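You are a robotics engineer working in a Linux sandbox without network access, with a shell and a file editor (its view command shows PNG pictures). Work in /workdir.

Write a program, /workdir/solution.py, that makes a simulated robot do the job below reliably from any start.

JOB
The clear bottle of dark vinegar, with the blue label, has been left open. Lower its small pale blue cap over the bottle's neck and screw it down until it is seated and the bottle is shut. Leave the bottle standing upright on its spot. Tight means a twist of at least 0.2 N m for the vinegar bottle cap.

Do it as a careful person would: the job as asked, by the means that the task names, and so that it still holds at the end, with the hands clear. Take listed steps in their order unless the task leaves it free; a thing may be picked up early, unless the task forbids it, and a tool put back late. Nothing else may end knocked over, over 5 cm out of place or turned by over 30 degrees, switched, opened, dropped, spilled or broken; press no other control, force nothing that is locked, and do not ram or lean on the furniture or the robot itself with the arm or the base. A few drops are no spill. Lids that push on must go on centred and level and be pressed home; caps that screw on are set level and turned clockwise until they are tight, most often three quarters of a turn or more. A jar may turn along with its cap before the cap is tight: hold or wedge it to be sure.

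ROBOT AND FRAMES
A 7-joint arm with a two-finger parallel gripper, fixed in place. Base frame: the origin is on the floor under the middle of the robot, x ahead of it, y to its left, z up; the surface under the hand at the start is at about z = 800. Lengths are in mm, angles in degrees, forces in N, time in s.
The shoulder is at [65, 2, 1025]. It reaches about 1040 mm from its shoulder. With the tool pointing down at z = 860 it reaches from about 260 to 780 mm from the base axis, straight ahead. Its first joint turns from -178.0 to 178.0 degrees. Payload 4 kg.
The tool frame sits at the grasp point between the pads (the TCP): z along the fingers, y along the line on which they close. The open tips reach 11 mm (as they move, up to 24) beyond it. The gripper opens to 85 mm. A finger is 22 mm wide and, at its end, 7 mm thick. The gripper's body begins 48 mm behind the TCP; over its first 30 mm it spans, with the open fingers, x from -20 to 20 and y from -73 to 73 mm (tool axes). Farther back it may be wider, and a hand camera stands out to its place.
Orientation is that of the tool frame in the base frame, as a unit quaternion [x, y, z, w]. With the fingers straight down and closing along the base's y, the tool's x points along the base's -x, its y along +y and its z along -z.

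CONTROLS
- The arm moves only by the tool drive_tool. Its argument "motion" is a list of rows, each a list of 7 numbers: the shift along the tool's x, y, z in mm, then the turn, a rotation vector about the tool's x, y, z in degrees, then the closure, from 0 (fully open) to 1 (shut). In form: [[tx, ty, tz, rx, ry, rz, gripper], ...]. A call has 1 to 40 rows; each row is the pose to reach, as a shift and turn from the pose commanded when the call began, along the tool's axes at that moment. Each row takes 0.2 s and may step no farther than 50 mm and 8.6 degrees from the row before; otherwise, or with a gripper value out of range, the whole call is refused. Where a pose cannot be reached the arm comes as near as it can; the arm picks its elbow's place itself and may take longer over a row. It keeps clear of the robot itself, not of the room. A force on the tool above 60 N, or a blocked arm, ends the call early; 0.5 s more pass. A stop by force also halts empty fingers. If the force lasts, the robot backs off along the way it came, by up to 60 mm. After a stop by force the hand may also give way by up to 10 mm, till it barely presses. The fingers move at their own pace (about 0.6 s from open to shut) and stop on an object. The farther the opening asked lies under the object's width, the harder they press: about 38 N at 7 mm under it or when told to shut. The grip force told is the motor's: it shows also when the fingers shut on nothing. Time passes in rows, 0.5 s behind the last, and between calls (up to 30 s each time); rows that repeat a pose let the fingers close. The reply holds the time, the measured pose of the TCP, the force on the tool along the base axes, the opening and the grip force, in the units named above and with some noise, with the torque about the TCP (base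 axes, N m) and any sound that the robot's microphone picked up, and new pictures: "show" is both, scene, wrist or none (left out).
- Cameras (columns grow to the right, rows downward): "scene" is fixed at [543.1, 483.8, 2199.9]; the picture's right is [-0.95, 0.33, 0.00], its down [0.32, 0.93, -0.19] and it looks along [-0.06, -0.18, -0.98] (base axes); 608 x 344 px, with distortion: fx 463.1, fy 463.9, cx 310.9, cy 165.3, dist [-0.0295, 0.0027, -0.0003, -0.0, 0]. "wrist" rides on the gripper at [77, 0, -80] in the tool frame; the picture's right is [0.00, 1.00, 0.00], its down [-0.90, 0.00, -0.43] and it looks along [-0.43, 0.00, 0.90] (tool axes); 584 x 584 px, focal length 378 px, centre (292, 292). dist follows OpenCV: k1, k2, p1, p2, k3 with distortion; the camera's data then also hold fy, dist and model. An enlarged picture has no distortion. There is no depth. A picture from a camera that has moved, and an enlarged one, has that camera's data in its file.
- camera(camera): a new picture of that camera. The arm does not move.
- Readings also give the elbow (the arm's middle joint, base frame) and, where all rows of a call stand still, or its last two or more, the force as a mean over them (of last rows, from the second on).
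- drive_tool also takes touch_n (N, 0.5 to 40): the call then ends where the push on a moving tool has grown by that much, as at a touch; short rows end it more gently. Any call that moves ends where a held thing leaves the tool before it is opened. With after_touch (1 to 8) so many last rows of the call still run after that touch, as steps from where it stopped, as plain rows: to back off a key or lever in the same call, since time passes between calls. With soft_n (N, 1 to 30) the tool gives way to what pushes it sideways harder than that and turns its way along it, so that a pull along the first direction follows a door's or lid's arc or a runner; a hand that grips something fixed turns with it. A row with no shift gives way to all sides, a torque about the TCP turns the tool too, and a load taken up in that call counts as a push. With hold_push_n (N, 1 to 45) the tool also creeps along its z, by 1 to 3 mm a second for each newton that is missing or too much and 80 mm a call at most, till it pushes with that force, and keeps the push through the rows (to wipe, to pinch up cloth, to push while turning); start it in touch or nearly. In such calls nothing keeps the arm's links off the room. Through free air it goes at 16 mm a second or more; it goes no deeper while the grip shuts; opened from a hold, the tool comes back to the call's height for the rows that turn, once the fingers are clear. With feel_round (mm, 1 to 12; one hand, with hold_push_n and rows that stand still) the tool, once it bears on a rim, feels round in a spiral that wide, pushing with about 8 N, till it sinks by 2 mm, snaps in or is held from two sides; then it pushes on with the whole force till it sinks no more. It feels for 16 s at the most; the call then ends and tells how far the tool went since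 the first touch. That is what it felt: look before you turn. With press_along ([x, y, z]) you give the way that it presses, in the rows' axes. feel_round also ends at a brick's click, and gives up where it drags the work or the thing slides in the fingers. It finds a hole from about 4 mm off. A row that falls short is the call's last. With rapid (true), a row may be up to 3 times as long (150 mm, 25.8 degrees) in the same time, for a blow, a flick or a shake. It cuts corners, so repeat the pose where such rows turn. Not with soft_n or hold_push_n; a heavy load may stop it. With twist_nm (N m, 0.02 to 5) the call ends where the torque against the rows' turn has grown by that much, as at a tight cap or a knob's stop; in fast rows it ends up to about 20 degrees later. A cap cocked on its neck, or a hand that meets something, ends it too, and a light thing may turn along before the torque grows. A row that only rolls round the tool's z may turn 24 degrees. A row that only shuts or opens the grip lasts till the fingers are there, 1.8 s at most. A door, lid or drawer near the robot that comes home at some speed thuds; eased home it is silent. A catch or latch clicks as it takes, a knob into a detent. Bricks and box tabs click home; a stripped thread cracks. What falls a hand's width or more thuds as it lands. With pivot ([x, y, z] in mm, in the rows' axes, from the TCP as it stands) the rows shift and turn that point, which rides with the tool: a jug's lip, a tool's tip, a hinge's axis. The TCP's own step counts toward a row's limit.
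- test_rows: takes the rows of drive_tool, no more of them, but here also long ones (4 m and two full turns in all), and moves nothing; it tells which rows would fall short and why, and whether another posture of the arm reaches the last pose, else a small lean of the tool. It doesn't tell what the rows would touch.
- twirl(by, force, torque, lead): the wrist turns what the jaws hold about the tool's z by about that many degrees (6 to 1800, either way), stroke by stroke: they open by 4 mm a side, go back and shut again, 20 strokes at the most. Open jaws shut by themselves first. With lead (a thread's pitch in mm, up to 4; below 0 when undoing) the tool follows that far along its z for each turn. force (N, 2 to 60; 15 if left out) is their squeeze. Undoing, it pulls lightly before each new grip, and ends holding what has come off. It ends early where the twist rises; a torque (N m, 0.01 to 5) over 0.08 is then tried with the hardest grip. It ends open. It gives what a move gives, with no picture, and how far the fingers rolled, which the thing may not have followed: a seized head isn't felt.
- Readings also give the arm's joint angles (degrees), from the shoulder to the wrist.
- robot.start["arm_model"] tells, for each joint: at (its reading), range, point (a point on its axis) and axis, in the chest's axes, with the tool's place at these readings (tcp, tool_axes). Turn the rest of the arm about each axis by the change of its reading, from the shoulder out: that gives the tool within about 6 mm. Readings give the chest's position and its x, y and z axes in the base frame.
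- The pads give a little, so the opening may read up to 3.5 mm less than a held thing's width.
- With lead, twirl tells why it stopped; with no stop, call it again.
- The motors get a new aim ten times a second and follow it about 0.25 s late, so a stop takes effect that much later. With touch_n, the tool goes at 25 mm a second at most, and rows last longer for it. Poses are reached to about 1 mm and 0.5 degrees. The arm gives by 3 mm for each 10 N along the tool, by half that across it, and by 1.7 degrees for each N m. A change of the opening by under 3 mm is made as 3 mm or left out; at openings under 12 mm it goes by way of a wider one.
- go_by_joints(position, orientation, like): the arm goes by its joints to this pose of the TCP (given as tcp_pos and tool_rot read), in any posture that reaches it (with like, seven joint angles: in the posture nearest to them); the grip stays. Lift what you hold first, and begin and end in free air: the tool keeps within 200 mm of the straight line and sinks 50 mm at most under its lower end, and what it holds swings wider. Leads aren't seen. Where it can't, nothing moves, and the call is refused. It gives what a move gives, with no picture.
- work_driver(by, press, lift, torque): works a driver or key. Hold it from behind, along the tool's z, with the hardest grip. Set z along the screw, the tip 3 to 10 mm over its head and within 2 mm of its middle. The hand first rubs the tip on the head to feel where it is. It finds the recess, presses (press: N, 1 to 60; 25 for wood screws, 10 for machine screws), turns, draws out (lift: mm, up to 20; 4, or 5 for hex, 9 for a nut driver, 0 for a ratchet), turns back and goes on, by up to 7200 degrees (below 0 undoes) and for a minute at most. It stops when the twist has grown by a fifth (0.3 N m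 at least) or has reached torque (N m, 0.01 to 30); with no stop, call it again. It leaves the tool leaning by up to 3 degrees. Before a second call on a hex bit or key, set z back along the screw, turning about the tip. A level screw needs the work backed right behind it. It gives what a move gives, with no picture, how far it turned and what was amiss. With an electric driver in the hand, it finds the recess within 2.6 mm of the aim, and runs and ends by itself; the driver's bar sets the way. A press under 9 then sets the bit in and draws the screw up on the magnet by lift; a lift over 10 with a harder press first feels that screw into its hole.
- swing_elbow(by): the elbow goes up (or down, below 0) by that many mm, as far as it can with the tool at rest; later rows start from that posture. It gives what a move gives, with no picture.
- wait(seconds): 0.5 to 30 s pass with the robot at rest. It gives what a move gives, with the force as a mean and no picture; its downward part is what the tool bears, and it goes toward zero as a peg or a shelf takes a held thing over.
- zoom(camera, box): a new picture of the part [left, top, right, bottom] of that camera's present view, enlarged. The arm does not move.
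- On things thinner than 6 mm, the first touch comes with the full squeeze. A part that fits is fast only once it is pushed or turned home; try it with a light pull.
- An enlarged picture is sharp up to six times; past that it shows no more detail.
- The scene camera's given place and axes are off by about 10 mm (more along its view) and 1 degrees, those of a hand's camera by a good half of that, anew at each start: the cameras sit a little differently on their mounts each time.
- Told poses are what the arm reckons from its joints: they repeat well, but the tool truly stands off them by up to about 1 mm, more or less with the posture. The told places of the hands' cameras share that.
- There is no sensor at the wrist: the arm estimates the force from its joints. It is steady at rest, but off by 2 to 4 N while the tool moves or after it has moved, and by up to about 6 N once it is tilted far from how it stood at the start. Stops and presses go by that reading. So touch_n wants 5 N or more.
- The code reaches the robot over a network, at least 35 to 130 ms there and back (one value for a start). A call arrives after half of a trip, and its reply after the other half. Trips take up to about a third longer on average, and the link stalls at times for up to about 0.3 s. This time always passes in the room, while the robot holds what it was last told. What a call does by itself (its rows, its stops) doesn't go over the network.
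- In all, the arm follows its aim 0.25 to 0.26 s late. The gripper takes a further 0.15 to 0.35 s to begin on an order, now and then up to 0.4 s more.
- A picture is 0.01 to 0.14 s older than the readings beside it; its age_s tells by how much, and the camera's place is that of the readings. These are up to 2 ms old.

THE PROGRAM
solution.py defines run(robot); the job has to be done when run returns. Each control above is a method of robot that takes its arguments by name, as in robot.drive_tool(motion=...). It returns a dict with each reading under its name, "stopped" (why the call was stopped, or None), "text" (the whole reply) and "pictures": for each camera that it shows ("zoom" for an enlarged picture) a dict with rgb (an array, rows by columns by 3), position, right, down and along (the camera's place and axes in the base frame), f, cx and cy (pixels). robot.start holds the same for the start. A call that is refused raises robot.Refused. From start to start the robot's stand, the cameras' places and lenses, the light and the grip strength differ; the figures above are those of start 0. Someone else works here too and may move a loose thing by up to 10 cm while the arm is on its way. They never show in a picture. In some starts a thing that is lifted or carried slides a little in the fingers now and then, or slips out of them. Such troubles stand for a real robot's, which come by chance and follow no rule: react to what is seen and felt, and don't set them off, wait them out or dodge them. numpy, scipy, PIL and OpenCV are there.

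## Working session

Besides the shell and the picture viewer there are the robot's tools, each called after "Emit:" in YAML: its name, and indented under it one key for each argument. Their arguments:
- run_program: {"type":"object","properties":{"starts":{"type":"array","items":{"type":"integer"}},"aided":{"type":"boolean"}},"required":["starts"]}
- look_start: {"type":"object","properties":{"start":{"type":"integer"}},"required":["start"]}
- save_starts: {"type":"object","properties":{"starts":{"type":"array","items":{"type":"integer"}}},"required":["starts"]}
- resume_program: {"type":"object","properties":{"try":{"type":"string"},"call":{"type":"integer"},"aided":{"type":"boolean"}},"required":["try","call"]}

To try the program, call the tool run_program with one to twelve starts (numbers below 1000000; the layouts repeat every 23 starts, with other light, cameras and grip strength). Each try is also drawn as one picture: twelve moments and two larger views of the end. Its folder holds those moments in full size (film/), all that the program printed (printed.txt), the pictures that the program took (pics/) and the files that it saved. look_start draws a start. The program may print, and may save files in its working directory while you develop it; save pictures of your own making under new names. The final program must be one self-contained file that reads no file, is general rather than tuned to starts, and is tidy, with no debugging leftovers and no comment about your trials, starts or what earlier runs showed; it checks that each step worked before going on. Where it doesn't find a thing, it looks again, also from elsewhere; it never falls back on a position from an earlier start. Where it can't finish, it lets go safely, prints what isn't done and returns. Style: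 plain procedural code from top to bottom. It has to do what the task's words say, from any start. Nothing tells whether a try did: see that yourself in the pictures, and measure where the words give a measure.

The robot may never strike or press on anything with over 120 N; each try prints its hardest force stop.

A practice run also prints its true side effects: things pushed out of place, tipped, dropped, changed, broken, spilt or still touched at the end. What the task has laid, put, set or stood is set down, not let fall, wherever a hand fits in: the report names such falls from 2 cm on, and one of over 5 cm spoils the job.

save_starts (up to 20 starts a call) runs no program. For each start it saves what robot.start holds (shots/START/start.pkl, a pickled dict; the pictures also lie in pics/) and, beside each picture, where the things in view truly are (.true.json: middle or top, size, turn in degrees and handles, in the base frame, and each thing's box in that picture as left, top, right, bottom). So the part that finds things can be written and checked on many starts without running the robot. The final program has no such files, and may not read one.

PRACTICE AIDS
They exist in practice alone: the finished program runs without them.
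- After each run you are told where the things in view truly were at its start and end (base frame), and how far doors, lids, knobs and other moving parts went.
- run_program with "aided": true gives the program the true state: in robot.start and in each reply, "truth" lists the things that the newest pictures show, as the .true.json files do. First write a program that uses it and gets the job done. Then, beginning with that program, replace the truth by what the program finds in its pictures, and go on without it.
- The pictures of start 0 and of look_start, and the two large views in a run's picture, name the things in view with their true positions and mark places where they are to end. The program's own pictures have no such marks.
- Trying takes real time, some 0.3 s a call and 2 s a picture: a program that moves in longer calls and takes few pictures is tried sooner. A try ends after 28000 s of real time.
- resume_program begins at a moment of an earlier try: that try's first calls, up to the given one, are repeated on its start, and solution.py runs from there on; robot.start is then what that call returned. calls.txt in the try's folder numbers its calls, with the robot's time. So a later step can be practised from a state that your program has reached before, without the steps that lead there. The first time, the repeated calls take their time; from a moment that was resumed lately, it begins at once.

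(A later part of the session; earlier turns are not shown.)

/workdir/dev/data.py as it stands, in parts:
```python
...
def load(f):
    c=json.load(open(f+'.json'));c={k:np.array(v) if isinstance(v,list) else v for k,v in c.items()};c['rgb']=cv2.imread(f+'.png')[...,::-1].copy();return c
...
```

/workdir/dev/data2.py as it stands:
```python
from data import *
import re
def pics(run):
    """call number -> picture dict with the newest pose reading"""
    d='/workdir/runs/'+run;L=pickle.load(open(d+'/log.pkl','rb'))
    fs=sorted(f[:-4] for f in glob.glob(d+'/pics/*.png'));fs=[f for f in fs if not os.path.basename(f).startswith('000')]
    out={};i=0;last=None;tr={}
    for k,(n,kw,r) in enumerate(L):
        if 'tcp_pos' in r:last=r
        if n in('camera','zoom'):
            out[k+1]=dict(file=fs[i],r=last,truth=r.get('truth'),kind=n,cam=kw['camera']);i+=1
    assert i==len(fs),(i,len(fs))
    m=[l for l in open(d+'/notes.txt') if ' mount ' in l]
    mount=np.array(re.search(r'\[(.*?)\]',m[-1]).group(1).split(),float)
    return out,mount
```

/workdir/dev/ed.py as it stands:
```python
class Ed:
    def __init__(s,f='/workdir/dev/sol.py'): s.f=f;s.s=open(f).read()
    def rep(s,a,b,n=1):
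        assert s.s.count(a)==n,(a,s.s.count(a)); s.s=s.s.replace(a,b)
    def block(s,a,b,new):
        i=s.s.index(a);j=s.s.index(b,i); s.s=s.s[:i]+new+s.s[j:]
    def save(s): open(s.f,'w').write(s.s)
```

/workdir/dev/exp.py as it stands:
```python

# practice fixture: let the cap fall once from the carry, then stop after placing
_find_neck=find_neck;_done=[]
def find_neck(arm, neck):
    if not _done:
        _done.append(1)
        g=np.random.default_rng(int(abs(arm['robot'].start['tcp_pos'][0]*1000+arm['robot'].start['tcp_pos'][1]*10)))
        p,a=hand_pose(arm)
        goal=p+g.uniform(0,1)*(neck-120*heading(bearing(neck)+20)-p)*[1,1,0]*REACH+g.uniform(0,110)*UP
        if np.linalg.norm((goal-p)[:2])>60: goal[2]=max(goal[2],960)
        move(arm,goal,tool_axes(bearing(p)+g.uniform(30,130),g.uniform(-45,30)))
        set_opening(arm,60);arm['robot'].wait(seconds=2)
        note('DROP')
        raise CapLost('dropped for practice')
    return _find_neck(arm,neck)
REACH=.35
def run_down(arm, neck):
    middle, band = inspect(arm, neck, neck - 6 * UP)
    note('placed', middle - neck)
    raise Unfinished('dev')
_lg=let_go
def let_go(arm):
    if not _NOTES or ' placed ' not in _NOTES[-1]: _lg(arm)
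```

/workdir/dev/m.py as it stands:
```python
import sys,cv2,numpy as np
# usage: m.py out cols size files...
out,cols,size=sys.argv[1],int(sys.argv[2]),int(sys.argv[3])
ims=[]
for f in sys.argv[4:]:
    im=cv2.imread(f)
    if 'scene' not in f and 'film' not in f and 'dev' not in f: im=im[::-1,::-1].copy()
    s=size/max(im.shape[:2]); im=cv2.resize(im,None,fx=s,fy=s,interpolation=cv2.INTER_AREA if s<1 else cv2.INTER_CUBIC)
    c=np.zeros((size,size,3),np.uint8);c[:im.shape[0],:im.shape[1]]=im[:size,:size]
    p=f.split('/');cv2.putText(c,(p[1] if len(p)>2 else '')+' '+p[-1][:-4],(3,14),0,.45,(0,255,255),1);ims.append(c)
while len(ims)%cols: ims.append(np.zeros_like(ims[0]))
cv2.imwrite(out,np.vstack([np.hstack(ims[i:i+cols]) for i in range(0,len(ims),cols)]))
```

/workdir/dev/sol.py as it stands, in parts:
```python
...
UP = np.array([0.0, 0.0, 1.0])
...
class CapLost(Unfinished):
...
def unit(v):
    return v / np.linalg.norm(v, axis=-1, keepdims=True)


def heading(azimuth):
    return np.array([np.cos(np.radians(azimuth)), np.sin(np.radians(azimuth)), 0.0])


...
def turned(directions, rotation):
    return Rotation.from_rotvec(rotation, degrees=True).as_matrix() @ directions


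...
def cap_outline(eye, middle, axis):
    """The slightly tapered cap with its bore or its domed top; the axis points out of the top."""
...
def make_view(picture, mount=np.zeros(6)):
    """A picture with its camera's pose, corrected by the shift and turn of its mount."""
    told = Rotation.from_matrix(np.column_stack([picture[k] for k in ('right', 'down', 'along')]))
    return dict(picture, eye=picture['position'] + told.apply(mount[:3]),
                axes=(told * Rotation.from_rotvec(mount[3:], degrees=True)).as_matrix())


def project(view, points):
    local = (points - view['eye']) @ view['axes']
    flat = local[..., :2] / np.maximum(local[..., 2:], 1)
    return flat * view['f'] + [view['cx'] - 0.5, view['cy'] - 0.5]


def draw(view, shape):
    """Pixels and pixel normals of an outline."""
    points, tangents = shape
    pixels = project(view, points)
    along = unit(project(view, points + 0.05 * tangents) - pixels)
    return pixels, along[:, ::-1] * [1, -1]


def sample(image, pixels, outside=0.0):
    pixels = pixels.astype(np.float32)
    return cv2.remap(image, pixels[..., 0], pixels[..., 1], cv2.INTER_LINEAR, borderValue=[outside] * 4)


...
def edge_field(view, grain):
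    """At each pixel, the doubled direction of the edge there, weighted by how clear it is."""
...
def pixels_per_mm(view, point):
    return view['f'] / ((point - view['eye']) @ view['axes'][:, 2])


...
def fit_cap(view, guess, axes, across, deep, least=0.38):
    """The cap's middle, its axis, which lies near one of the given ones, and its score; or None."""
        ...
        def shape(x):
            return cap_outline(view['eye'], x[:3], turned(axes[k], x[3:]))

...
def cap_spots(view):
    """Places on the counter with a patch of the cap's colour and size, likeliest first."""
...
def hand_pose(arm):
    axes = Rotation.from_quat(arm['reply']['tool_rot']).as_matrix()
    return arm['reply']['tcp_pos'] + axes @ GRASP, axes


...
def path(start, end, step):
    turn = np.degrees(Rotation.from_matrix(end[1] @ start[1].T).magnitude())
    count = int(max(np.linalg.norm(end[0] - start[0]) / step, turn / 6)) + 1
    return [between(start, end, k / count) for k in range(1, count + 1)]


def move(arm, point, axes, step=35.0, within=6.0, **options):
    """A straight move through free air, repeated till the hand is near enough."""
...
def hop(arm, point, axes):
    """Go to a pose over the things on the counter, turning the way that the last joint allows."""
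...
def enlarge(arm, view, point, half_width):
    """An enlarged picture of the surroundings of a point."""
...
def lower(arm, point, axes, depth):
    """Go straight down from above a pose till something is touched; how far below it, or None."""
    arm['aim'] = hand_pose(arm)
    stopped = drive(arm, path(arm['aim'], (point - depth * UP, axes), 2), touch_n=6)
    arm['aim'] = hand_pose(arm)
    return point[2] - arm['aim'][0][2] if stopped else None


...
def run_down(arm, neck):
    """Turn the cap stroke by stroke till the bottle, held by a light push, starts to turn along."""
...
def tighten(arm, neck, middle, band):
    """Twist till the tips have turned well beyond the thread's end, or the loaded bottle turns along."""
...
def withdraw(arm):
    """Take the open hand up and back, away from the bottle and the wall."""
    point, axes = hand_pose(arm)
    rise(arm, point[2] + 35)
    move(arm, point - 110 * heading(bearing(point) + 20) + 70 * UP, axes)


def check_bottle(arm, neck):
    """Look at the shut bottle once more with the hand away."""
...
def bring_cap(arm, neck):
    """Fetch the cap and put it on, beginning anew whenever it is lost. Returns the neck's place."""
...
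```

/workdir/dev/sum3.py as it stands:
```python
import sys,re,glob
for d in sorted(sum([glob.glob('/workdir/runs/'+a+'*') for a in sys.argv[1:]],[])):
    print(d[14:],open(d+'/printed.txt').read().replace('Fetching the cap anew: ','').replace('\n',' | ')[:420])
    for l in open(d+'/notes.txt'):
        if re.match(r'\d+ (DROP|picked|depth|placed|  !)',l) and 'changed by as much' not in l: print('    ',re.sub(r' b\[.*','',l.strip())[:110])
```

```bash
cd /workdir && python3 - <<'E'
import sys;sys.path.insert(0,'dev')
from data2 import *
import subprocess
fs=[]
P,m=pics('025_start3');print({k:p['cam'][0]+p['kind'][0] for k,p in P.items()})
ks=[k for k in P if k>24]
fs+=[P[k]['file']+'.png' for k in ks[:2]+[k for k in ks if P[k]['cam']=='wrist'][:2]]
for run in ('025_start1','025_start4'):
    P,m=pics(run);ks=[k for k in P if k>24 and P[k]['cam']=='wrist'];fs+=[P[k]['file']+'.png' for k in (ks[1],ks[-5],ks[-2],ks[-1])]
subprocess.run(['python3','dev/m.py','dev/v.png','4','380']+fs)
E
sed 's/ b\[.*//' runs/025_start1/notes.txt | awk '$1>24' | cut -c1-100;  sed 's/ b\[.*//' runs/025_start4/notes.txt | awk '$1>19' | cut -c1-100
```

```text
{3: 'wc', 4: 'wz', 5: 'wz', 6: 'sc', 7: 'sz', 11: 'wc', 12: 'wz', 14: 'wc', 15: 'wz', 17: 'wc', 18: 'wz', 21: 'wc', 27: 'sc', 28: 'sz', 31: 'wc', 32: 'wz', 33: 'wz', 34: 'wz', 35: 'sc', 36: 'sz', 37: 'sz', 41: 'wc', 42: 'wz', 43: 'wz', 46: 'sc', 48: 'wc', 49: 'wz', 50: 'wz', 51: 'wz', 52: 'sc', 53: 'sz', 56: 'wc', 57: 'wz', 58: 'sc', 59: 'sz', 60: 'sz', 63: 'wc', 64: 'wz', 65: 'wz', 68: 'sc', 69: 'sz', 70: 'sz', 72: 'wc', 73: 'wz', 74: 'wz', 75: 'wz', 76: 'sc', 77: 'sz', 78: 'sz', 80: 'wc', 81: 'wz', 82: 'sc', 83: 'sz', 84: 'sz', 87: 'wc', 88: 'wz', 89: 'wz', 90: 'wz', 91: 'sc', 92: 'sz', 93: 'sz', 96: 'wc', 97: 'sc', 98: 'sz'}
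28 cap [529.9  599.65 839.88] [ 0.02 -0.   -1.  ] 0.33 c[428 221 835 y6 t89]
28 cap [512.66 564.86 782.23] [-0.87 -0.49 -0.05] 0.39 c[428 221 835 y6 t89]
31 cap [428.86 215.35 834.77] [ 0.05  0.07 -1.  ] 0.4 c[428 221 835 y6 t89]
32 cap [583.26 761.89 792.16] [-0.03 -0.03 -1.  ] 0.29 c[428 221 835 y6 t89]
33 cap [546.87 633.72 841.07] [-0.02  0.09 -1.  ] 0.29 c[428 221 835 y6 t89]
33 cap [428.13 220.82 835.73] [ 0.09 -1.    0.02] 0.81 c[428 221 835 y6 t89]
37 cap [428.31 216.81 860.07] [ 0.01 -0.12  0.99] 0.26 c[428 221 835 y6 t89]
38 cap [427.97 217.52 842.05] [-0.14  0.07 -0.99] 0.38 c[428 221 835 y6 t89]
38 cap [427.97 220.95 835.58] [ 0.09 -1.    0.02] 0.82 c[428 221 835 y6 t89]
43 cap [426.68 230.65 826.51] [-0.   -0.02  1.  ] 0.42 c[428 221 835 y6 t89]
44 cap [426.36 231.16 842.56] [ 0.08 -0.06 -1.  ] 0.56 c[428 221 835 y6 t89]
44 cap [427.13 220.4  835.39] [ 0.09 -1.    0.02] 0.85 c[428 221 835 y6 t89]
47 cap [427.1  220.32 835.18] [ 0.09 -1.    0.02] 0.83 c[428 221 835 y6 t89]
50 cap [427.07 219.97 834.86] [ 0.09 -1.    0.02] 0.73 c[428 221 835 y6 t89]
51 picked az -84.6 20.7 tilt 88.66 c[427 220 836 y5 t89]
53 cap [426.82 218.31 895.55] [ 0.07 -1.    0.02] 0.69 c[428 219 896 y5 t89]
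20 cap [375.85 199.18 893.42] [-0.06  0.34  0.94] 0.2 c[303 117 822 y-42 t64]
21 cap [367.19 200.7  899.08] [ 0.24 -0.91  0.35] 0.39 c[306 121 817 y-63 t89]
29 cap [311.51 114.1  840.15] [-0.1  -0.01 -1.  ] 0.23 c[306 121 817 y-63 t89]
30 cap [546.6  636.15 839.44] [-0.03  0.1  -0.99] 0.3 c[306 121 817 y-63 t89]
30 cap [306.1  120.84 819.37] [0.9  0.44 0.03] 0.65 c[306 121 817 y-63 t89]
30 cap [546.51 647.54 848.02] [-0.04  0.7  -0.72] 0.37 c[306 121 817 y-63 t89]
34 cap [306.55 115.13 808.92] [ 0.01  0.01 -1.  ] 0.29 c[306 121 817 y-63 t89]
35 cap [306.04 121.77 791.78] [ 0.01 -0.11  0.99] 0.19 c[306 121 817 y-63 t89]
35 cap [305.32 120.36 819.64] [0.9  0.45 0.01] 0.66 c[306 121 817 y-63 t89]
35 cap [305.35 120.39 819.61] [0.9  0.45 0.01] 0.67 c[306 121 817 y-63 t89]
38 cap [298.91 117.72 848.03] [-0.07 -0.04  1.  ] 0.27 c[306 121 817 y-63 t89]
39 cap [298.46 118.15 847.7 ] [-0.08 -0.03  1.  ] 0.31 c[306 121 817 y-63 t89]
39 cap [305.7  121.38 818.19] [0.9  0.44 0.02] 0.67 c[306 121 817 y-63 t89]
39 cap [305.71 121.4  818.16] [0.9  0.44 0.02] 0.67 c[306 121 817 y-63 t89]
42 cap [305.91 121.51 817.8 ] [0.9  0.44 0.02] 0.58 c[306 121 817 y-63 t89]
45 cap [305.83 121.54 817.64] [0.9  0.44 0.02] 0.65 c[306 121 817 y-63 t89]
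46 picked az 26.36 38.1 tilt 88.64 c[306 122 818 y-64 t90]
48 cap [304.84 121.89 877.11] [0.9  0.43 0.  ] 0.79 c[305 122 877 y-64 t89]
```

View /workdir/dev/v.png

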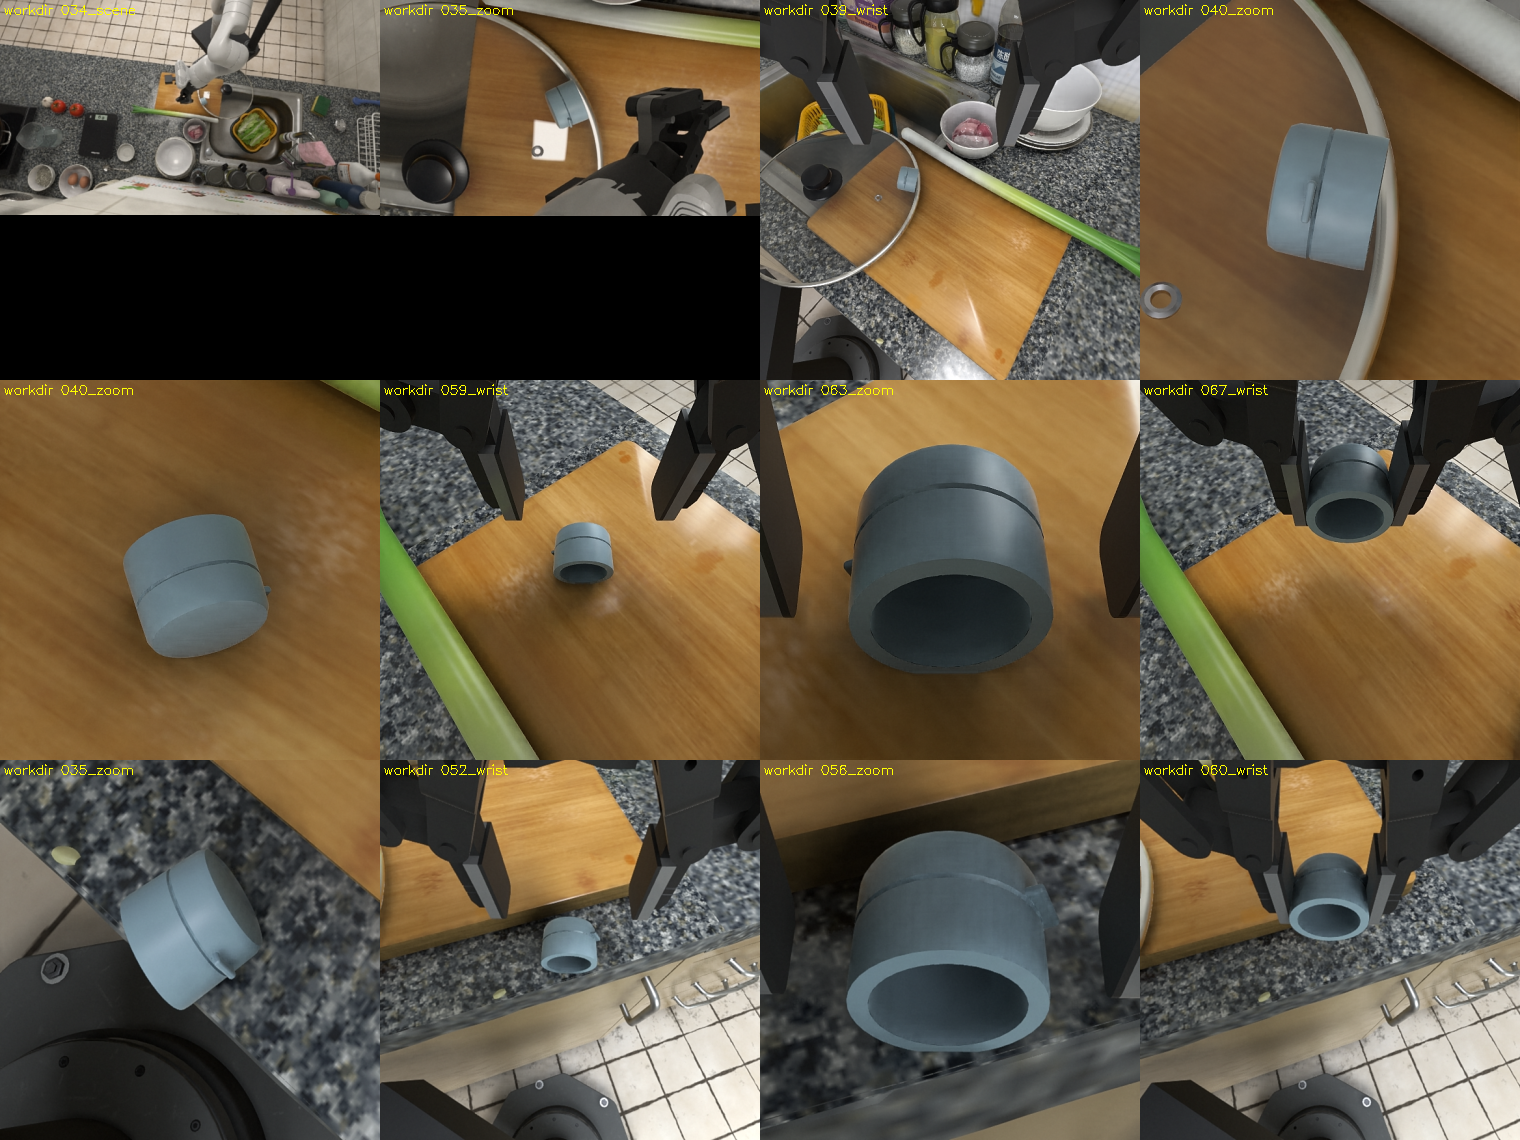

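```bash
cd /workdir && cat > dev/t14.py <<'E'
import sys;sys.path.insert(0,'dev')
from data2 import *
import sol,time;sol.note=lambda *a:None
from sol import *
AX=[turned(UP, lean * heading(way)) for lean in (45, 90, 135) for way in range(0, 360, 30)]
P,mount=pics('025_start3');ims=[]
for k in (28,32,81):
    p=P[k];v=make_view(load(p['file']),mount if p['cam']=='wrist' else np.zeros(6))
    c=np.array([390,283,850.]) if k!=28 else np.array([385,279,850.])
    for ax in (AX,[unit(np.array([-.98,.15,.2]))],[unit(np.array([-.93,.3,.2]))]):
        r=fit_cap(v,c,ax,24,50,0);print(k,np.round(r[0]),np.round(r[1],2),round(r[2],2))
        im=v['rgb'][...,::-1].copy()
        sh=cap_outline(v['eye'],r[0],r[1]);px,n=draw(v,sh)
        f=edge_field(v,.5*pixels_per_mm(v,c));a=(sample(f,px[None])[0]*np.c_[n[:,0]**2-n[:,1]**2,2*n[:,0]*n[:,1]]).sum(1)
        for q,s in zip(px,a):cv2.circle(im,tuple(np.round(q).astype(int)),2,(0,255,0) if s>.5 else (0,0,255),-1)
        u,w=project(v,r[0]).astype(int);h=int(30*pixels_per_mm(v,c));ims.append(cv2.resize(cv2.getRectSubPix(im,(2*h,2*h),(int(u),int(w))),(330,330)))
cv2.imwrite('dev/v.png',np.vstack([np.hstack(ims[i:i+3]) for i in (0,3,6)]))
E
OMP_NUM_THREADS=1 python3 dev/t14.py
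```

```text
28 [374. 271. 791.] [-0.1  -0.67  0.73] 0.52
28 [390. 289. 884.] [-0.93  0.28  0.23] 0.73
28 [388. 287. 872.] [-0.93  0.28  0.23] 0.73
32 [393. 277. 858.] [ 0.91 -0.41 -0.07] 0.52
32 [390. 280. 855.] [-0.94  0.25  0.21] 0.75
32 [390. 283. 850.] [-0.94  0.27  0.21] 0.84
81 [393. 283. 848.] [ 0.94 -0.34  0.05] 0.45
81 [389. 284. 850.] [-0.94  0.27  0.21] 0.88
81 [389. 284. 850.] [-0.94  0.27  0.21] 0.88
```

View /workdir/dev/v.png

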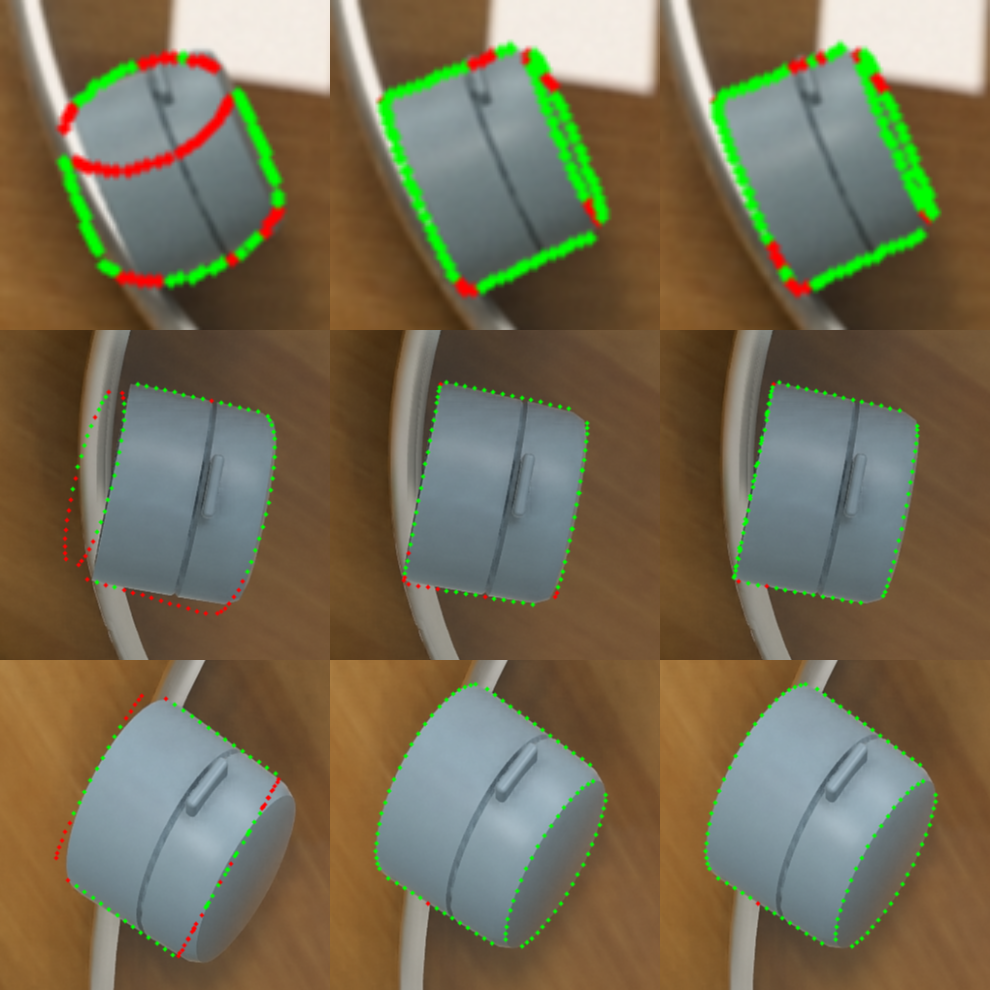

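```bash
cd /workdir && python3 - <<'E'
import sys;sys.path.insert(0,'dev')
from ed import Ed
e=Ed()
e.rep('''def fit_cap(view, guess, axes, across, deep, least=0.38):''','''def fit_cap(view, guess, axes, across, deep, step=0.7, least=0.38):''')
e.rep("    step, scale = max(0.7, across / 15), pixels_per_mm(view, guess)\n","    scale = pixels_per_mm(view, guess)\n")
e.rep("[:3 + len(axes) // 10]","[:3 + len(axes) // 40]")
e.block("    fallen = [turned","def find_cap",'''    fallen = [turned(UP, lean * heading(way)) for lean in range(15, 180, 15)
              for way in np.arange(0, 360, 14 / np.sin(np.radians(lean)))]
    caps = []
    for spot in spots[:3]:
        close = enlarge(arm, view, spot, 55)
        for axes, across, step in (([UP, -UP], 24, 1.4), (fallen, 10, 2.0)):
            caps.append(fit_cap(close, spot, axes, across, 50, step, least=0.55))
            if caps[-1] is not None and caps[-1][2] > 0.76:
                return caps[-1]
    return max(filter(None, caps), key=lambda cap: cap[2], default=None)


''')
e.rep("for pitch in pitches], reach, reach)","for pitch in pitches], reach, reach, reach / 13)")
e.rep("seat, [UP], 20, 20)","seat, [UP], 20, 20, 1.3)")
e.rep('''    hop(arm, point + 60 * UP, axes)
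    lower(arm, point, axes, 25)''','''    hop(arm, point + 60 * UP, axes)
    move(arm, point + 20 * UP, axes, step=15)
    lower(arm, point, axes, 25)''')
e.save()
E
cat > dev/t15.py <<'E'
# offline: spot_cap on the logged full views and their enlargements
import sys;sys.path.insert(0,'dev')
from data2 import *
import sol,time;sol.note=lambda *a:None
from sol import *
fallen = [turned(UP, lean * heading(way)) for lean in range(15, 180, 15) for way in np.arange(0, 360, 14 / np.sin(np.radians(lean)))]
print(len(fallen))
for run in sys.argv[1:]:
    P,mount=pics(run);n=0
    for k,p in P.items():
        t=[x for x in (p['truth'] or []) if x['name']=='vinegar bottle cap']
        if k<22 or not t or t[0]['centre'][2]>860 or n>9: continue
        c=np.array(t[0]['centre']);v=make_view(load(p['file']),mount if p['cam']=='wrist' else np.zeros(6))
        if p['kind']=='camera':
            spots=list(cap_spots(v));continue
        if np.linalg.norm(v['eye']-c)<220: continue
        mid=np.array(v['rgb'].shape[1::-1])/2
        sp=[s for s in spots if np.linalg.norm(project(v,s)-mid)<8]
        if not sp: continue
        t0=time.time();r=fit_cap(v,sp[0],fallen,10,50,2.0,0);n+=1
        print(run,k,p['cam'],'tilt',t[0]['tilt'],'spot',np.round(sp[0]-c),np.round(r[0]-c),np.round(r[1],2),round(r[2],2),'%.1fs'%(time.time()-t0))
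E
OMP_NUM_THREADS=1 python3 dev/t15.py 025_start3 025_start1 025_start2 025_start4
```

```text
200
025_start3 28 scene tilt 78 spot [ -8.  -4. -20.] [ 6.  8. 51.] [-0.93  0.36  0.08] 0.62 3.9s
025_start3 32 wrist tilt 78 spot [ -2.  17. -20.] [-0. -3.  4.] [-0.94  0.26  0.22] 0.77 3.9s
025_start3 36 scene tilt 78 spot [ -8.  -7. -20.] [ 17.  16. 105.] [ 0.99 -0.17 -0.  ] 0.63 3.6s
025_start3 37 scene tilt 78 spot [211. 248. -20.] [196. 241.  85.] [0.8  0.61 0.03] 0.41 4.3s
025_start3 42 wrist tilt 78 spot [244. 254. -20.] [258. 299. -68.] [-0.32 -0.62 -0.72] 0.38 5.0s
025_start3 49 wrist tilt 78 spot [ -2.  17. -20.] [-0. -2.  4.] [-0.94  0.26  0.22] 0.78 3.9s
025_start3 53 scene tilt 78 spot [ -8.  -7. -20.] [10. 11. 71.] [ 0.99 -0.16  0.03] 0.65 3.4s
025_start3 57 wrist tilt 78 spot [  4.  -1. -20.] [-1.  1. -0.] [-0.94  0.27  0.21] 0.88 4.8s
025_start3 59 scene tilt 78 spot [-11.  -7. -20.] [-0.  5. 31.] [-0.93  0.28  0.23] 0.74 4.9s
025_start3 60 scene tilt 78 spot [211. 248. -20.] [208. 239. -48.] [0.68 0.68 0.26] 0.4 4.4s
025_start1 31 wrist tilt 89 spot [-1. 10. -5.] [ 0. -0.  1.] [ 0.09 -1.    0.02] 0.81 5.6s
025_start1 37 wrist tilt 89 spot [-1.  7. -5.] [-0. -0.  1.] [ 0.09 -1.    0.02] 0.82 5.1s
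025_start1 43 wrist tilt 89 spot [ 2. -5. -5.] [-1. -1.  0.] [ 0.09 -1.    0.02] 0.86 4.2s
025_start2 28 scene tilt 90 spot [  0. -12.  -5.] [  2. -10.   7.] [ 0.54 -0.84  0.06] 0.84 3.9s
025_start2 32 wrist tilt 90 spot [-3.  6. -5.] [-1.  1.  0.] [ 0.52 -0.86  0.  ] 0.83 5.0s
025_start2 38 wrist tilt 90 spot [ 3. -6. -5.] [ 1. -1. -0.] [ 0.52 -0.85  0.01] 0.82 4.5s
025_start4 29 wrist tilt 89 spot [ 1. -7. 13.] [ 0. -0.  2.] [0.9  0.44 0.03] 0.65 4.5s
025_start4 34 wrist tilt 89 spot [ 1. -4. 13.] [-1. -0.  2.] [0.9  0.44 0.02] 0.68 4.4s
025_start4 38 wrist tilt 89 spot [-5. -1. 13.] [-0.  0.  1.] [0.9  0.44 0.02] 0.67 4.8s
```

```bash
cd /workdir && cat dev/sol.py dev/exp.py dev/wrap.py > solution.py; python3 -c "import solution"
```

```text
(no output)
```

Emit:
run_program:
  starts: [1,2,3,4,5]
  aided: true

```text
start 1: the program ran to its end; ended at 164 s after 81 calls; force stops 0; side effects: none; picture: runs/026_start1/film.png
truly, at the start (base frame, mm): vinegar bottle middle [558.0, 619.0, 899.0], turned -31.0 degrees; glass wok lid middle [189.0, 374.0, 839.0], turned -45.0 degrees
truly, at the end (base frame, mm): vinegar bottle middle [558.0, 620.0, 899.0], turned -31.0 degrees; vinegar bottle cap middle [558.0, 620.0, 993.0], turned -16.0 degrees; salt jar lid middle [489.0, 659.0, 896.0], turned to -0.0 degrees (shut 0.0, open 85.0); oil jug lid middle [426.0, 717.0, 962.0], turned to -0.0 degrees (shut 0.0, open 85.0); glass salt jar middle [477.0, 659.0, 845.0], turned -179.0 degrees; large soup bowl middle [589.0, 484.0, 855.0], turned 105.0 degrees; glass oil jug middle [416.0, 713.0, 877.0], turned -160.0 degrees; white china plate middle [591.0, 486.0, 823.0], turned -41.0 degrees; steel plate middle [594.0, 489.0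, 812.0], turned -45.0 degrees; piece of raw pork middle [444.0, 448.0, 824.0]; small rice bowl middle [443.0, 445.0, 828.0], turned -65.0 degrees; sugar jar lid middle [361.0, 793.0, 896.0], turned to -0.0 degrees (shut 0.0, open 85.0); glass sugar jar middle [349.0, 790.0, 845.0], turned -167.0 degrees; dish soap pump middle [301.0, 842.0, 1042.0], slid to -0.0 (shut 0.0, open 16.0); leek middle [477.0, 316.0, 829.0], turned -45.0 degrees; dip dish middle [771.0, 325.0, 815.0], turned -45.0 degrees
truly, parts that move: salt jar lid turns from 0 (shut) to 85 (open) degrees: -0 at the start, -0 to -0 on the way, -0 at the end; kitchen scale tare button slides from 0 (shut) to 2 (open) mm: -0 at the start, -0 to -0 on the way, -0 at the end; oil jug lid turns from 0 (shut) to 85 (open) degrees: -0 at the start, -0 to -0 on the way, -0 at the end; sugar jar lid turns from 0 (shut) to 85 (open) degrees: -0 at the start, -0 to -0 on the way, -0 at the end; dish soap pump slides from 0 (shut) to 16 (open) mm: -0 at the start, -0 to -0 on the way, -0 at the end
Fetching the cap anew: dropped for practice.
Not done: the cap is not screwed down, because dev.

start 2: the program ran to its end; ended at 218 s after 100 calls; force stops 0; side effects: none; picture: runs/026_start2/film.png
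truly, at the start (base frame, mm): vinegar bottle middle [593.0, 584.0, 899.0], turned -31.0 degrees; glass wok lid middle [225.0, 338.0, 839.0], turned -45.0 degrees; bamboo chopping board middle [395.0, 247.0, 809.0], turned -45.0 degrees; vinegar bottle cap middle [417.0, 177.0, 831.0], turned -45.0 degrees; scrap of leek skin middle [295.0, 116.0, 801.0], turned -40.0 degrees; small rice bowl middle [478.0, 409.0, 828.0], turned -65.0 degrees; piece of raw pork middle [480.0, 412.0, 824.0]; leek middle [513.0, 281.0, 829.0], turned -45.0 degrees
truly, at the end (base frame, mm): vinegar bottle middle [593.0, 585.0, 899.0], turned -31.0 degrees; vinegar bottle cap middle [593.0, 585.0, 993.0], turned 140.0 degrees; salt jar lid middle [524.0, 624.0, 896.0], turned to -0.0 degrees (shut 0.0, open 85.0); oil jug lid middle [461.0, 682.0, 962.0], turned to -0.0 degrees (shut 0.0, open 85.0); glass salt jar middle [512.0, 624.0, 845.0], turned -179.0 degrees; large soup bowl middle [624.0, 449.0, 855.0], turned 105.0 degrees; glass oil jug middle [451.0, 678.0, 877.0], turned -160.0 degrees; white china plate middle [626.0, 451.0, 823.0], turned -41.0 degrees; white china plate middle [628.0, 452.0, 817.0], turned 55.0 degrees; steel plate middle [630.0, 454.0, 812.0], turned -45.0 degrees; piece of raw pork middle [480.0, 412.0, 824.0]; small rice bowl middle [478.0, 409.0, 828.0], turned -65.0 degrees; sugar jar lid middle [396.0, 757.0, 896.0], turned to -0.0 degrees (shut 0.0, open 85.0); glass sugar jar middle [385.0, 755.0, 845.0], turned -167.0 degrees; dish soap pump middle [337.0, 807.0, 1042.0], slid to -0.0 (shut 0.0, open 16.0); leek middle [513.0, 281.0, 829.0], turned -45.0 degrees
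truly, parts that move: salt jar lid turns from 0 (shut) to 85 (open) degrees: -0 at the start, -0 to -0 on the way, -0 at the end; oil jug lid turns from 0 (shut) to 85 (open) degrees: -0 at the start, -0 to -0 on the way, -0 at the end; sugar jar lid turns from 0 (shut) to 85 (open) degrees: -0 at the start, -0 to -0 on the way, -0 at the end; dish soap pump slides from 0 (shut) to 16 (open) mm: -0 at the start, -0 to -0 on the way, -0 at the end
Fetching the cap anew: the cap slipped out of the fingers.
Fetching the cap anew: dropped for practice.
Not done: the cap is not screwed down, because dev.

start 3: the program ran to its end; ended at 180 s after 83 calls; force stops 0; side effects: none; picture: runs/026_start3/film.png
truly, at the start (base frame, mm): vinegar bottle middle [628.0, 549.0, 899.0], turned -31.0 degrees; glass wok lid middle [260.0, 303.0, 839.0], turned -45.0 degrees; pink dish rag middle [220.0, 731.0, 1063.0], its own corners [[208.0, 776.0, 990.0], [201.0, 721.0, 990.0], [219.0, 680.0, 1003.0], [239.0, 759.0, 989.0]], 21% lying open; lettuce leaf middle [246.0, 504.0, 714.0], turned -177.0 degrees
truly, at the end (base frame, mm): vinegar bottle middle [627.0, 547.0, 899.0], turned -31.0 degrees; vinegar bottle cap middle [627.0, 547.0, 993.0], turned -40.0 degrees; salt jar lid middle [559.0, 589.0, 896.0], turned to -0.0 degrees (shut 0.0, open 85.0); oil jug lid middle [496.0, 647.0, 962.0], turned to -0.0 degrees (shut 0.0, open 85.0); glass salt jar middle [547.0, 589.0, 845.0], turned -179.0 degrees; large soup bowl middle [659.0, 414.0, 855.0], turned 105.0 degrees; glass oil jug middle [486.0, 643.0, 877.0], turned -160.0 degrees; white china plate middle [661.0, 416.0, 823.0], turned -41.0 degrees; white china plate middle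 [663.0, 417.0, 817.0], turned 55.0 degrees; steel plate middle [665.0, 419.0, 812.0], turned -45.0 degrees; piece of raw pork middle [515.0, 377.0, 824.0]; small rice bowl middle [513.0, 374.0, 828.0], turned -65.0 degrees; sugar jar lid middle [431.0, 722.0, 896.0], turned to -0.0 degrees (shut 0.0, open 85.0); glass sugar jar middle [420.0, 720.0, 845.0], turned -167.0 degrees; dish soap pump middle [372.0, 772.0, 1042.0], slid to -0.0 (shut 0.0, open 16.0); leek middle [548.0, 246.0, 829.0], turned -45.0 degrees
truly, parts that move: oil jug lid turns from 0 (shut) to 85 (open) degrees: -0 at the start, -0 to -0 on the way, -0 at the end; salt jar lid turns from 0 (shut) to 85 (open) degrees: -0 at the start, -0 to -0 on the way, -0 at the end; sugar jar lid turns from 0 (shut) to 85 (open) degrees: -0 at the start, -0 to -0 on the way, -0 at the end; dish soap pump slides from 0 (shut) to 16 (open) mm: -0 at the start, -0 to -0 on the way, -0 at the end
Fetching the cap anew: dropped for practice.
Not done: the cap is not screwed down, because dev.

start 4: the program ran to its end; ended at 199 s after 86 calls; force stops 0; side effects: none; picture: runs/026_start4/film.png
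truly, at the start (base frame, mm): vinegar bottle middle [558.0, 619.0, 899.0], turned -31.0 degrees; vinegar bottle cap middle [382.0, 212.0, 831.0], turned -45.0 degrees; scrap of leek skin middle [259.0, 151.0, 801.0], turned -40.0 degrees; bamboo chopping board middle [359.0, 282.0, 809.0], turned -45.0 degrees; leek middle [477.0, 316.0, 829.0], turned -45.0 degrees; glass wok lid middle [189.0, 374.0, 839.0], turned -45.0 degrees
truly, at the end (base frame, mm): vinegar bottle middle [558.0, 620.0, 899.0], turned -31.0 degrees; vinegar bottle cap middle [558.0, 620.0, 993.0], turned 20.0 degrees; salt jar lid middle [489.0, 659.0, 896.0], turned to -0.0 degrees (shut 0.0, open 85.0); oil jug lid middle [426.0, 717.0, 962.0], turned to -0.0 degrees (shut 0.0, open 85.0); glass salt jar middle [477.0, 659.0, 845.0], turned -179.0 degrees; large soup bowl middle [589.0, 484.0, 855.0], turned 105.0 degrees; glass oil jug middle [416.0, 713.0, 877.0], turned -160.0 degrees; white china plate middle [591.0, 486.0, 823.0], turned -41.0 degrees; white china plate middle [593.0, 488.0, 817.0], turned 55.0 degrees; steel plate middle [594.0, 489.0, 812.0], turned -45.0 degrees; piece of raw pork middle [444.0, 448.0, 824.0]; small rice bowl middle [443.0, 445.0, 828.0], turned -65.0 degrees; sugar jar lid middle [361.0, 793.0, 896.0], turned to -0.0 degrees (shut 0.0, open 85.0); glass sugar jar middle [349.0, 790.0, 845.0], turned -167.0 degrees; dish soap pump middle [301.0, 842.0, 1042.0], slid to -0.0 (shut 0.0, open 16.0); leek middle [477.0, 316.0, 829.0], turned -45.0 degrees
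truly, parts that move: kitchen scale tare button slides from 0 (shut) to 2 (open) mm: -0 at the start, -0 to -0 on the way, -0 at the end; salt jar lid turns from 0 (shut) to 85 (open) degrees: -0 at the start, -0 to -0 on the way, -0 at the end; oil jug lid turns from 0 (shut) to 85 (open) degrees: -0 at the start, -0 to -0 on the way, -0 at the end; sugar jar lid turns from 0 (shut) to 85 (open) degrees: -0 at the start, -0 to -0 on the way, -0 at the end; dish soap pump slides from 0 (shut) to 16 (open) mm: -0 at the start, -0 to -0 on the way, -0 at the end
Fetching the cap anew: dropped for practice.
Not done: the cap is not screwed down, because dev.

start 5: the program ran to its end; ended at 191 s after 86 calls; force stops 0; side effects: none; picture: runs/026_start5/film.png
truly, at the start (base frame, mm): vinegar bottle middle [593.0, 584.0, 899.0], turned -31.0 degrees; glass wok lid middle [224.0, 338.0, 839.0], turned -45.0 degrees; bamboo chopping board middle [394.0, 247.0, 809.0], turned -45.0 degrees; vinegar bottle cap middle [417.0, 177.0, 831.0], turned -45.0 degrees; small rice bowl middle [478.0, 410.0, 828.0], turned -65.0 degrees; pink dish rag middle [185.0, 767.0, 1063.0], its own corners [[172.0, 812.0, 990.0], [166.0, 756.0, 990.0], [184.0, 716.0, 1003.0], [204.0, 794.0, 989.0]], 21% lying open; piece of raw pork middle [480.0, 413.0, 824.0]
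truly, at the end (base frame, mm): vinegar bottle middle [592.0, 586.0, 899.0], turned -31.0 degrees; vinegar bottle cap middle [592.0, 586.0, 993.0], turned 101.0 degrees; salt jar lid middle [524.0, 624.0, 896.0], turned to -0.0 degrees (shut 0.0, open 85.0); oil jug lid middle [461.0, 682.0, 962.0], turned to -0.0 degrees (shut 0.0, open 85.0); glass salt jar middle [512.0, 624.0, 845.0], turned -179.0 degrees; large soup bowl middle [624.0, 449.0, 855.0], turned 105.0 degrees; glass oil jug middle [451.0, 678.0, 877.0], turned -160.0 degrees; white china plate middle [626.0, 451.0, 823.0], turned -41.0 degrees; steel plate middle [629.0, 454.0, 812.0], turned -45.0 degrees; piece of raw pork middle [480.0, 413.0, 824.0]; small rice bowl middle [478.0, 410.0, 828.0], turned -65.0 degrees; sugar jar lid middle [396.0, 757.0, 896.0], turned to -0.0 degrees (shut 0.0, open 85.0); glass sugar jar middle [384.0, 755.0, 845.0], turned -167.0 degrees; dish soap pump middle [336.0, 807.0, 1042.0], slid to -0.0 (shut 0.0, open 16.0); leek middle [512.0, 281.0, 829.0], turned -45.0 degrees; dip dish middle [806.0, 290.0, 815.0], turned -45.0 degrees
truly, parts that move: salt jar lid turns from 0 (shut) to 85 (open) degrees: -0 at the start, -0 to -0 on the way, -0 at the end; oil jug lid turns from 0 (shut) to 85 (open) degrees: -0 at the start, -0 to -0 on the way, -0 at the end; sugar jar lid turns from 0 (shut) to 85 (open) degrees: -0 at the start, -0 to -0 on the way, -0 at the end; dish soap pump slides from 0 (shut) to 16 (open) mm: -0 at the start, -0 to -0 on the way, -0 at the end
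Fetching the cap anew: dropped for practice.
Not done: the cap is not screwed down, because dev.
```

```bash
cd /workdir && python3 dev/sum3.py 026
```

```text
026_start1 dropped for practice. | Not done: the cap is not screwed down, because dev. | 
     19 picked az -256.56 20.9 tilt 38.97 c[382 212 832 y-45 t0]
     24 DROP c[421 249 831 y2 t0]
     45 picked az -256.56 20.8 tilt 0.23 c[421 249 832 y2 t0]
     65 picked az -256.56 20.5 tilt 38.81 c[383 211 832 y2 t0]
     78 depth 19.04 az 86.17 c[558 620 993 y-16 t0]
     81 placed [-0.02  1.15 -5.52] c[558 620 993 y-16 t0]
026_start2 the cap slipped out of the fingers. | dropped for practice. | Not done: the cap is not screwed down, because dev. | 
     19 picked az -263.66 36.0 tilt 39.11 c[417 177 832 y-45 t0]
     20   ! drive_tool stopped in row 4: the held thing left the tool; the commanded pose is now the measured one  
     36 picked az -263.66 36.2 tilt 38.78 c[418 176 832 y-51 t0]
     41 DROP c[386 229 835 y45 t89]
     61 picked az -44.6 35.9 tilt 89.0 c[385 228 836 y44 t89]
     81 picked az -263.98 35.4 tilt 38.13 c[418 175 837 y-174 t91]
     97 depth 18.71 az 82.64 c[593 584 993 y140 t0]
     100 placed [ 0.47  1.08 -5.09] c[593 585 993 y140 t0]
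026_start3 dropped for practice. | Not done: the cap is not screwed down, because dev. | 
     19 picked az 89.92 35.3 tilt 38.95 c[453 142 832 y-45 t0]
     24 DROP c[455 289 835 y120 t89]
     44 picked az -149.31 36.0 tilt 88.1 c[454 290 837 y121 t91]
     65 picked az 89.89 36.0 tilt 38.0 c[451 141 837 y0 t91]
     80 depth 18.19 az 78.98 c[628 549 993 y-40 t1]
     83 placed [-1.43 -2.07 -5.5 ] c[627 547 993 y-40 t0]
026_start4 dropped for practice. | Not done: the cap is not screwed down, because dev. | 
     18 picked az -256.7 37.7 tilt 39.14 c[383 212 832 y-45 t0]
     23 DROP c[356 363 836 y160 t90]
     46 picked az -110.17 37.3 tilt 89.86 c[356 363 837 y160 t89]
     68 picked az -256.24 37.3 tilt 38.16 c[389 213 836 y14 t90]
     83 depth 18.63 az 86.17 c[557 619 993 y20 t1]
     86 placed [ 0.34  1.54 -5.73] c[558 620 993 y20 t0]
026_start5 dropped for practice. | Not done: the cap is not screwed down, because dev. | 
     21 picked az -263.72 25.8 tilt 40.72 c[417 177 832 y-45 t0]
     26 DROP c[380 280 835 y155 t90]
     51 picked az 64.82 26.2 tilt 90.58 c[378 281 835 y154 t90]
     72 picked az -263.54 25.8 tilt 39.21 c[415 178 836 y-175 t90]
     83 depth 18.55 az 82.57 c[592 585 993 y101 t0]
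     86 placed [-0.67  1.24 -5.65] c[592 586 993 y101 t0]
```

```bash
cd /workdir && cat > dev/exp2.py <<'E'

def run(robot):
    arm = {'robot': robot, 'reply': robot.start, 'closure': 1-47/85, 'holding': False, 'source': (np.array([381.3,212,830.9]),103.2),
           'mounts': {'wrist': np.array([-1.15,5.15,-2.13,.5,.36,.63]), 'scene': np.zeros(6)}}
    arm['aim'] = hand_pose(arm)
    neck = bring_cap(arm, np.array([558.44,621.51,993.73]))
    middle, band = run_down(arm, neck)
    tighten(arm, neck, middle, band)
    withdraw(arm); check_bottle(arm, neck); print('Done')
E
cat dev/sol.py dev/exp2.py dev/wrap.py > solution.py
```

```text
(no output)
```

Emit:
resume_program:
  try: "024_start56"
  call: 24
  aided: true

```text
start 56: the program ran to its end; ended at 460 s after 225 calls; force stops 0; side effects: none; picture: runs/027_start56/film.png
truly, at the start (base frame, mm): vinegar bottle middle [557.0, 619.0, 899.0], turned -31.0 degrees; vinegar bottle cap middle [382.0, 212.0, 831.0], turned -45.0 degrees; scrap of leek skin middle [259.0, 151.0, 801.0], turned -40.0 degrees; bamboo chopping board middle [359.0, 282.0, 809.0], turned -45.0 degrees; leek middle [477.0, 316.0, 829.0], turned -45.0 degrees
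truly, at the end (base frame, mm): vinegar bottle middle [559.0, 620.0, 899.0], turned -34.0 degrees; vinegar bottle cap middle [559.0, 620.0, 990.0], turned 38.0 degrees; salt jar lid middle [488.0, 660.0, 896.0], turned to -0.0 degrees (shut 0.0, open 85.0); large soup bowl middle [589.0, 485.0, 855.0], turned 105.0 degrees; oil jug lid middle [426.0, 717.0, 962.0], turned to -0.0 degrees (shut 0.0, open 85.0); white china plate middle [590.0, 487.0, 823.0], turned -41.0 degrees; piece of raw pork middle [444.0, 448.0, 824.0]; small rice bowl middle [442.0, 445.0, 828.0], turned -65.0 degrees; steel plate middle [594.0, 489.0, 812.0], turned -45.0 degrees; glass salt jar middle [476.0, 659.0, 845.0], turned -179.0 degrees; glass oil jug middle [415.0, 714.0, 877.0], turned -160.0 degrees; leek middle [477.0, 316.0, 829.0], turned -45.0 degrees; sugar jar lid middle [360.0, 793.0, 896.0], turned to -0.0 degrees (shut 0.0, open 85.0); bamboo chopping board middle [359.0, 282.0, 809.0], turned -45.0 degrees; dish soap pump middle [301.0, 842.0, 1042.0], slid to -0.0 (shut 0.0, open 16.0); glass sugar jar middle [349.0, 790.0, 845.0], turned -167.0 degrees
truly, parts that move: kitchen scale tare button slides from 0 (shut) to 2 (open) mm: -0 at the start, -0 to -0 on the way, -0 at the end; top drawer slides from 0 (shut) to 475 (open) mm: 0 at the start, 0 to 0 on the way, 0 at the end; salt jar lid turns from 0 (shut) to 85 (open) degrees: -0 at the start, -0 to -0 on the way, -0 at the end; oil jug lid turns from 0 (shut) to 85 (open) degrees: -0 at the start, -0 to -0 on the way, -0 at the end; sugar jar lid turns from 0 (shut) to 85 (open) degrees: -0 at the start, -0 to -0 on the way, -0 at the end; dish soap pump slides from 0 (shut) to 16 (open) mm: -0 at the start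, -0 to -0 on the way, -0 at the end
Fetching the cap anew: the cap slipped out of the fingers.
Done
```

```bash
cd /workdir && python3 dev/sum3.py 027; grep -E ' (after|tight|twist|final|press)' runs/027*/notes.txt | sed 's/\] b\[.* y/ b y/' | cut -c1-120
```

```text
027_start56 the cap slipped out of the fingers. | Done | 
     13 picked az -256.8 23.6 tilt -179.23 c[368 288 832 y74 t180]
     17   ! drive_tool stopped in row 5: the held thing left the tool; the commanded pose is now the measured one  
     35 picked az -256.8 24.3 tilt -179.62 c[439 219 832 y55 t180]
     54 picked az -256.8 24.0 tilt 128.11 c[382 213 832 y56 t180]
     73 picked az -257.06 23.7 tilt 38.66 c[384 212 836 y13 t89]
     86 depth -0.67 az 86.26 c[557 620 1011 y-52 t0]
     97 depth 18.67 az 86.3 c[558 620 993 y-52 t0]
     100 placed [ 0.63  0.63 -5.39] c[558 620 993 y-52 t0]
     178   ! drive_tool stopped in row 5: the held thing left the tool; the commanded pose is now the measured one 
106 after [ 1.08 -0.1  -5.14] 1 c[558 620 992 y-82 t0 b y-32 t0]
112 after [ 0.85 -0.3  -5.61] 1 c[558 620 992 y-113 t0 b y-32 t0]
120 after [ 0.62 -0.37 -6.09] 1 c[558 620 992 y-143 t0 b y-32 t0]
127 after [ 0.54 -0.33 -6.35] 1 c[558 620 991 y-173 t0 b y-32 t0]
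135 after [ 0.7   0.27 -7.14] 1 c[558 620 991 y157 t0 b y-32 t0]
143 after [ 0.57  0.2  -7.18] 1 c[558 620 991 y128 t0 b y-32 t0]
149 after [ 0.57 -0.1  -7.23] 2 c[558 620 990 y98 t0 b y-32 t0]
157 after [ 0.25  0.6  -7.99] 2 c[558 620 990 y67 t0 b y-33 t0]
164 after [ 0.51  0.28 -7.8 ] 20 c[558 620 990 y38 t0 b y-50 t0]
176 press 22.3 [-0.06  0.23  0.48] c[559 620 990 y57 t0 b y-30 t0]
177 twist 20.1 [0.09 0.1  0.41] 22.3 c[559 620 990 y48 t0 b y-31 t0]
182 tight [ 1.25  0.45 -7.82] 0 1 c[559 620 990 y48 t0 b y-31 t0]
186 press 21.4 [ 0.3  -0.17  0.35] c[559 620 990 y48 t0 b y-31 t0]
187 twist 19.3 [1.84 0.68 0.26] 21.2 c[559 620 990 y45 t0 b y-32 t0]
192 tight [ 1.36  0.71 -8.28] 1 2 c[559 620 990 y45 t0 b y-32 t0]
200 press 23.3 [ 0.36 -0.2   0.72] c[559 620 990 y45 t0 b y-32 t0]
201 twist 22.9 [1.62 0.96 0.75] 21.5 c[559 620 990 y42 t0 b y-33 t0]
206 tight [ 1.77  0.21 -7.98] 2 3 c[559 620 990 y42 t0 b y-33 t0]
215 press 23.6 [0.57 0.11 0.44] c[559 620 990 y42 t0 b y-33 t0]
216 twist 21.9 [2.57 0.19 0.76] 19.7 c[559 620 990 y38 t0 b y-34 t0]
221 tight [ 1.85  0.75 -8.25] 3 4 c[559 620 990 y38 t0 b y-34 t0]
225 final [ 1.98 -0.2  -0.34] 0.5 c[559 620 990 y38 t0 b y-34 t0]
```

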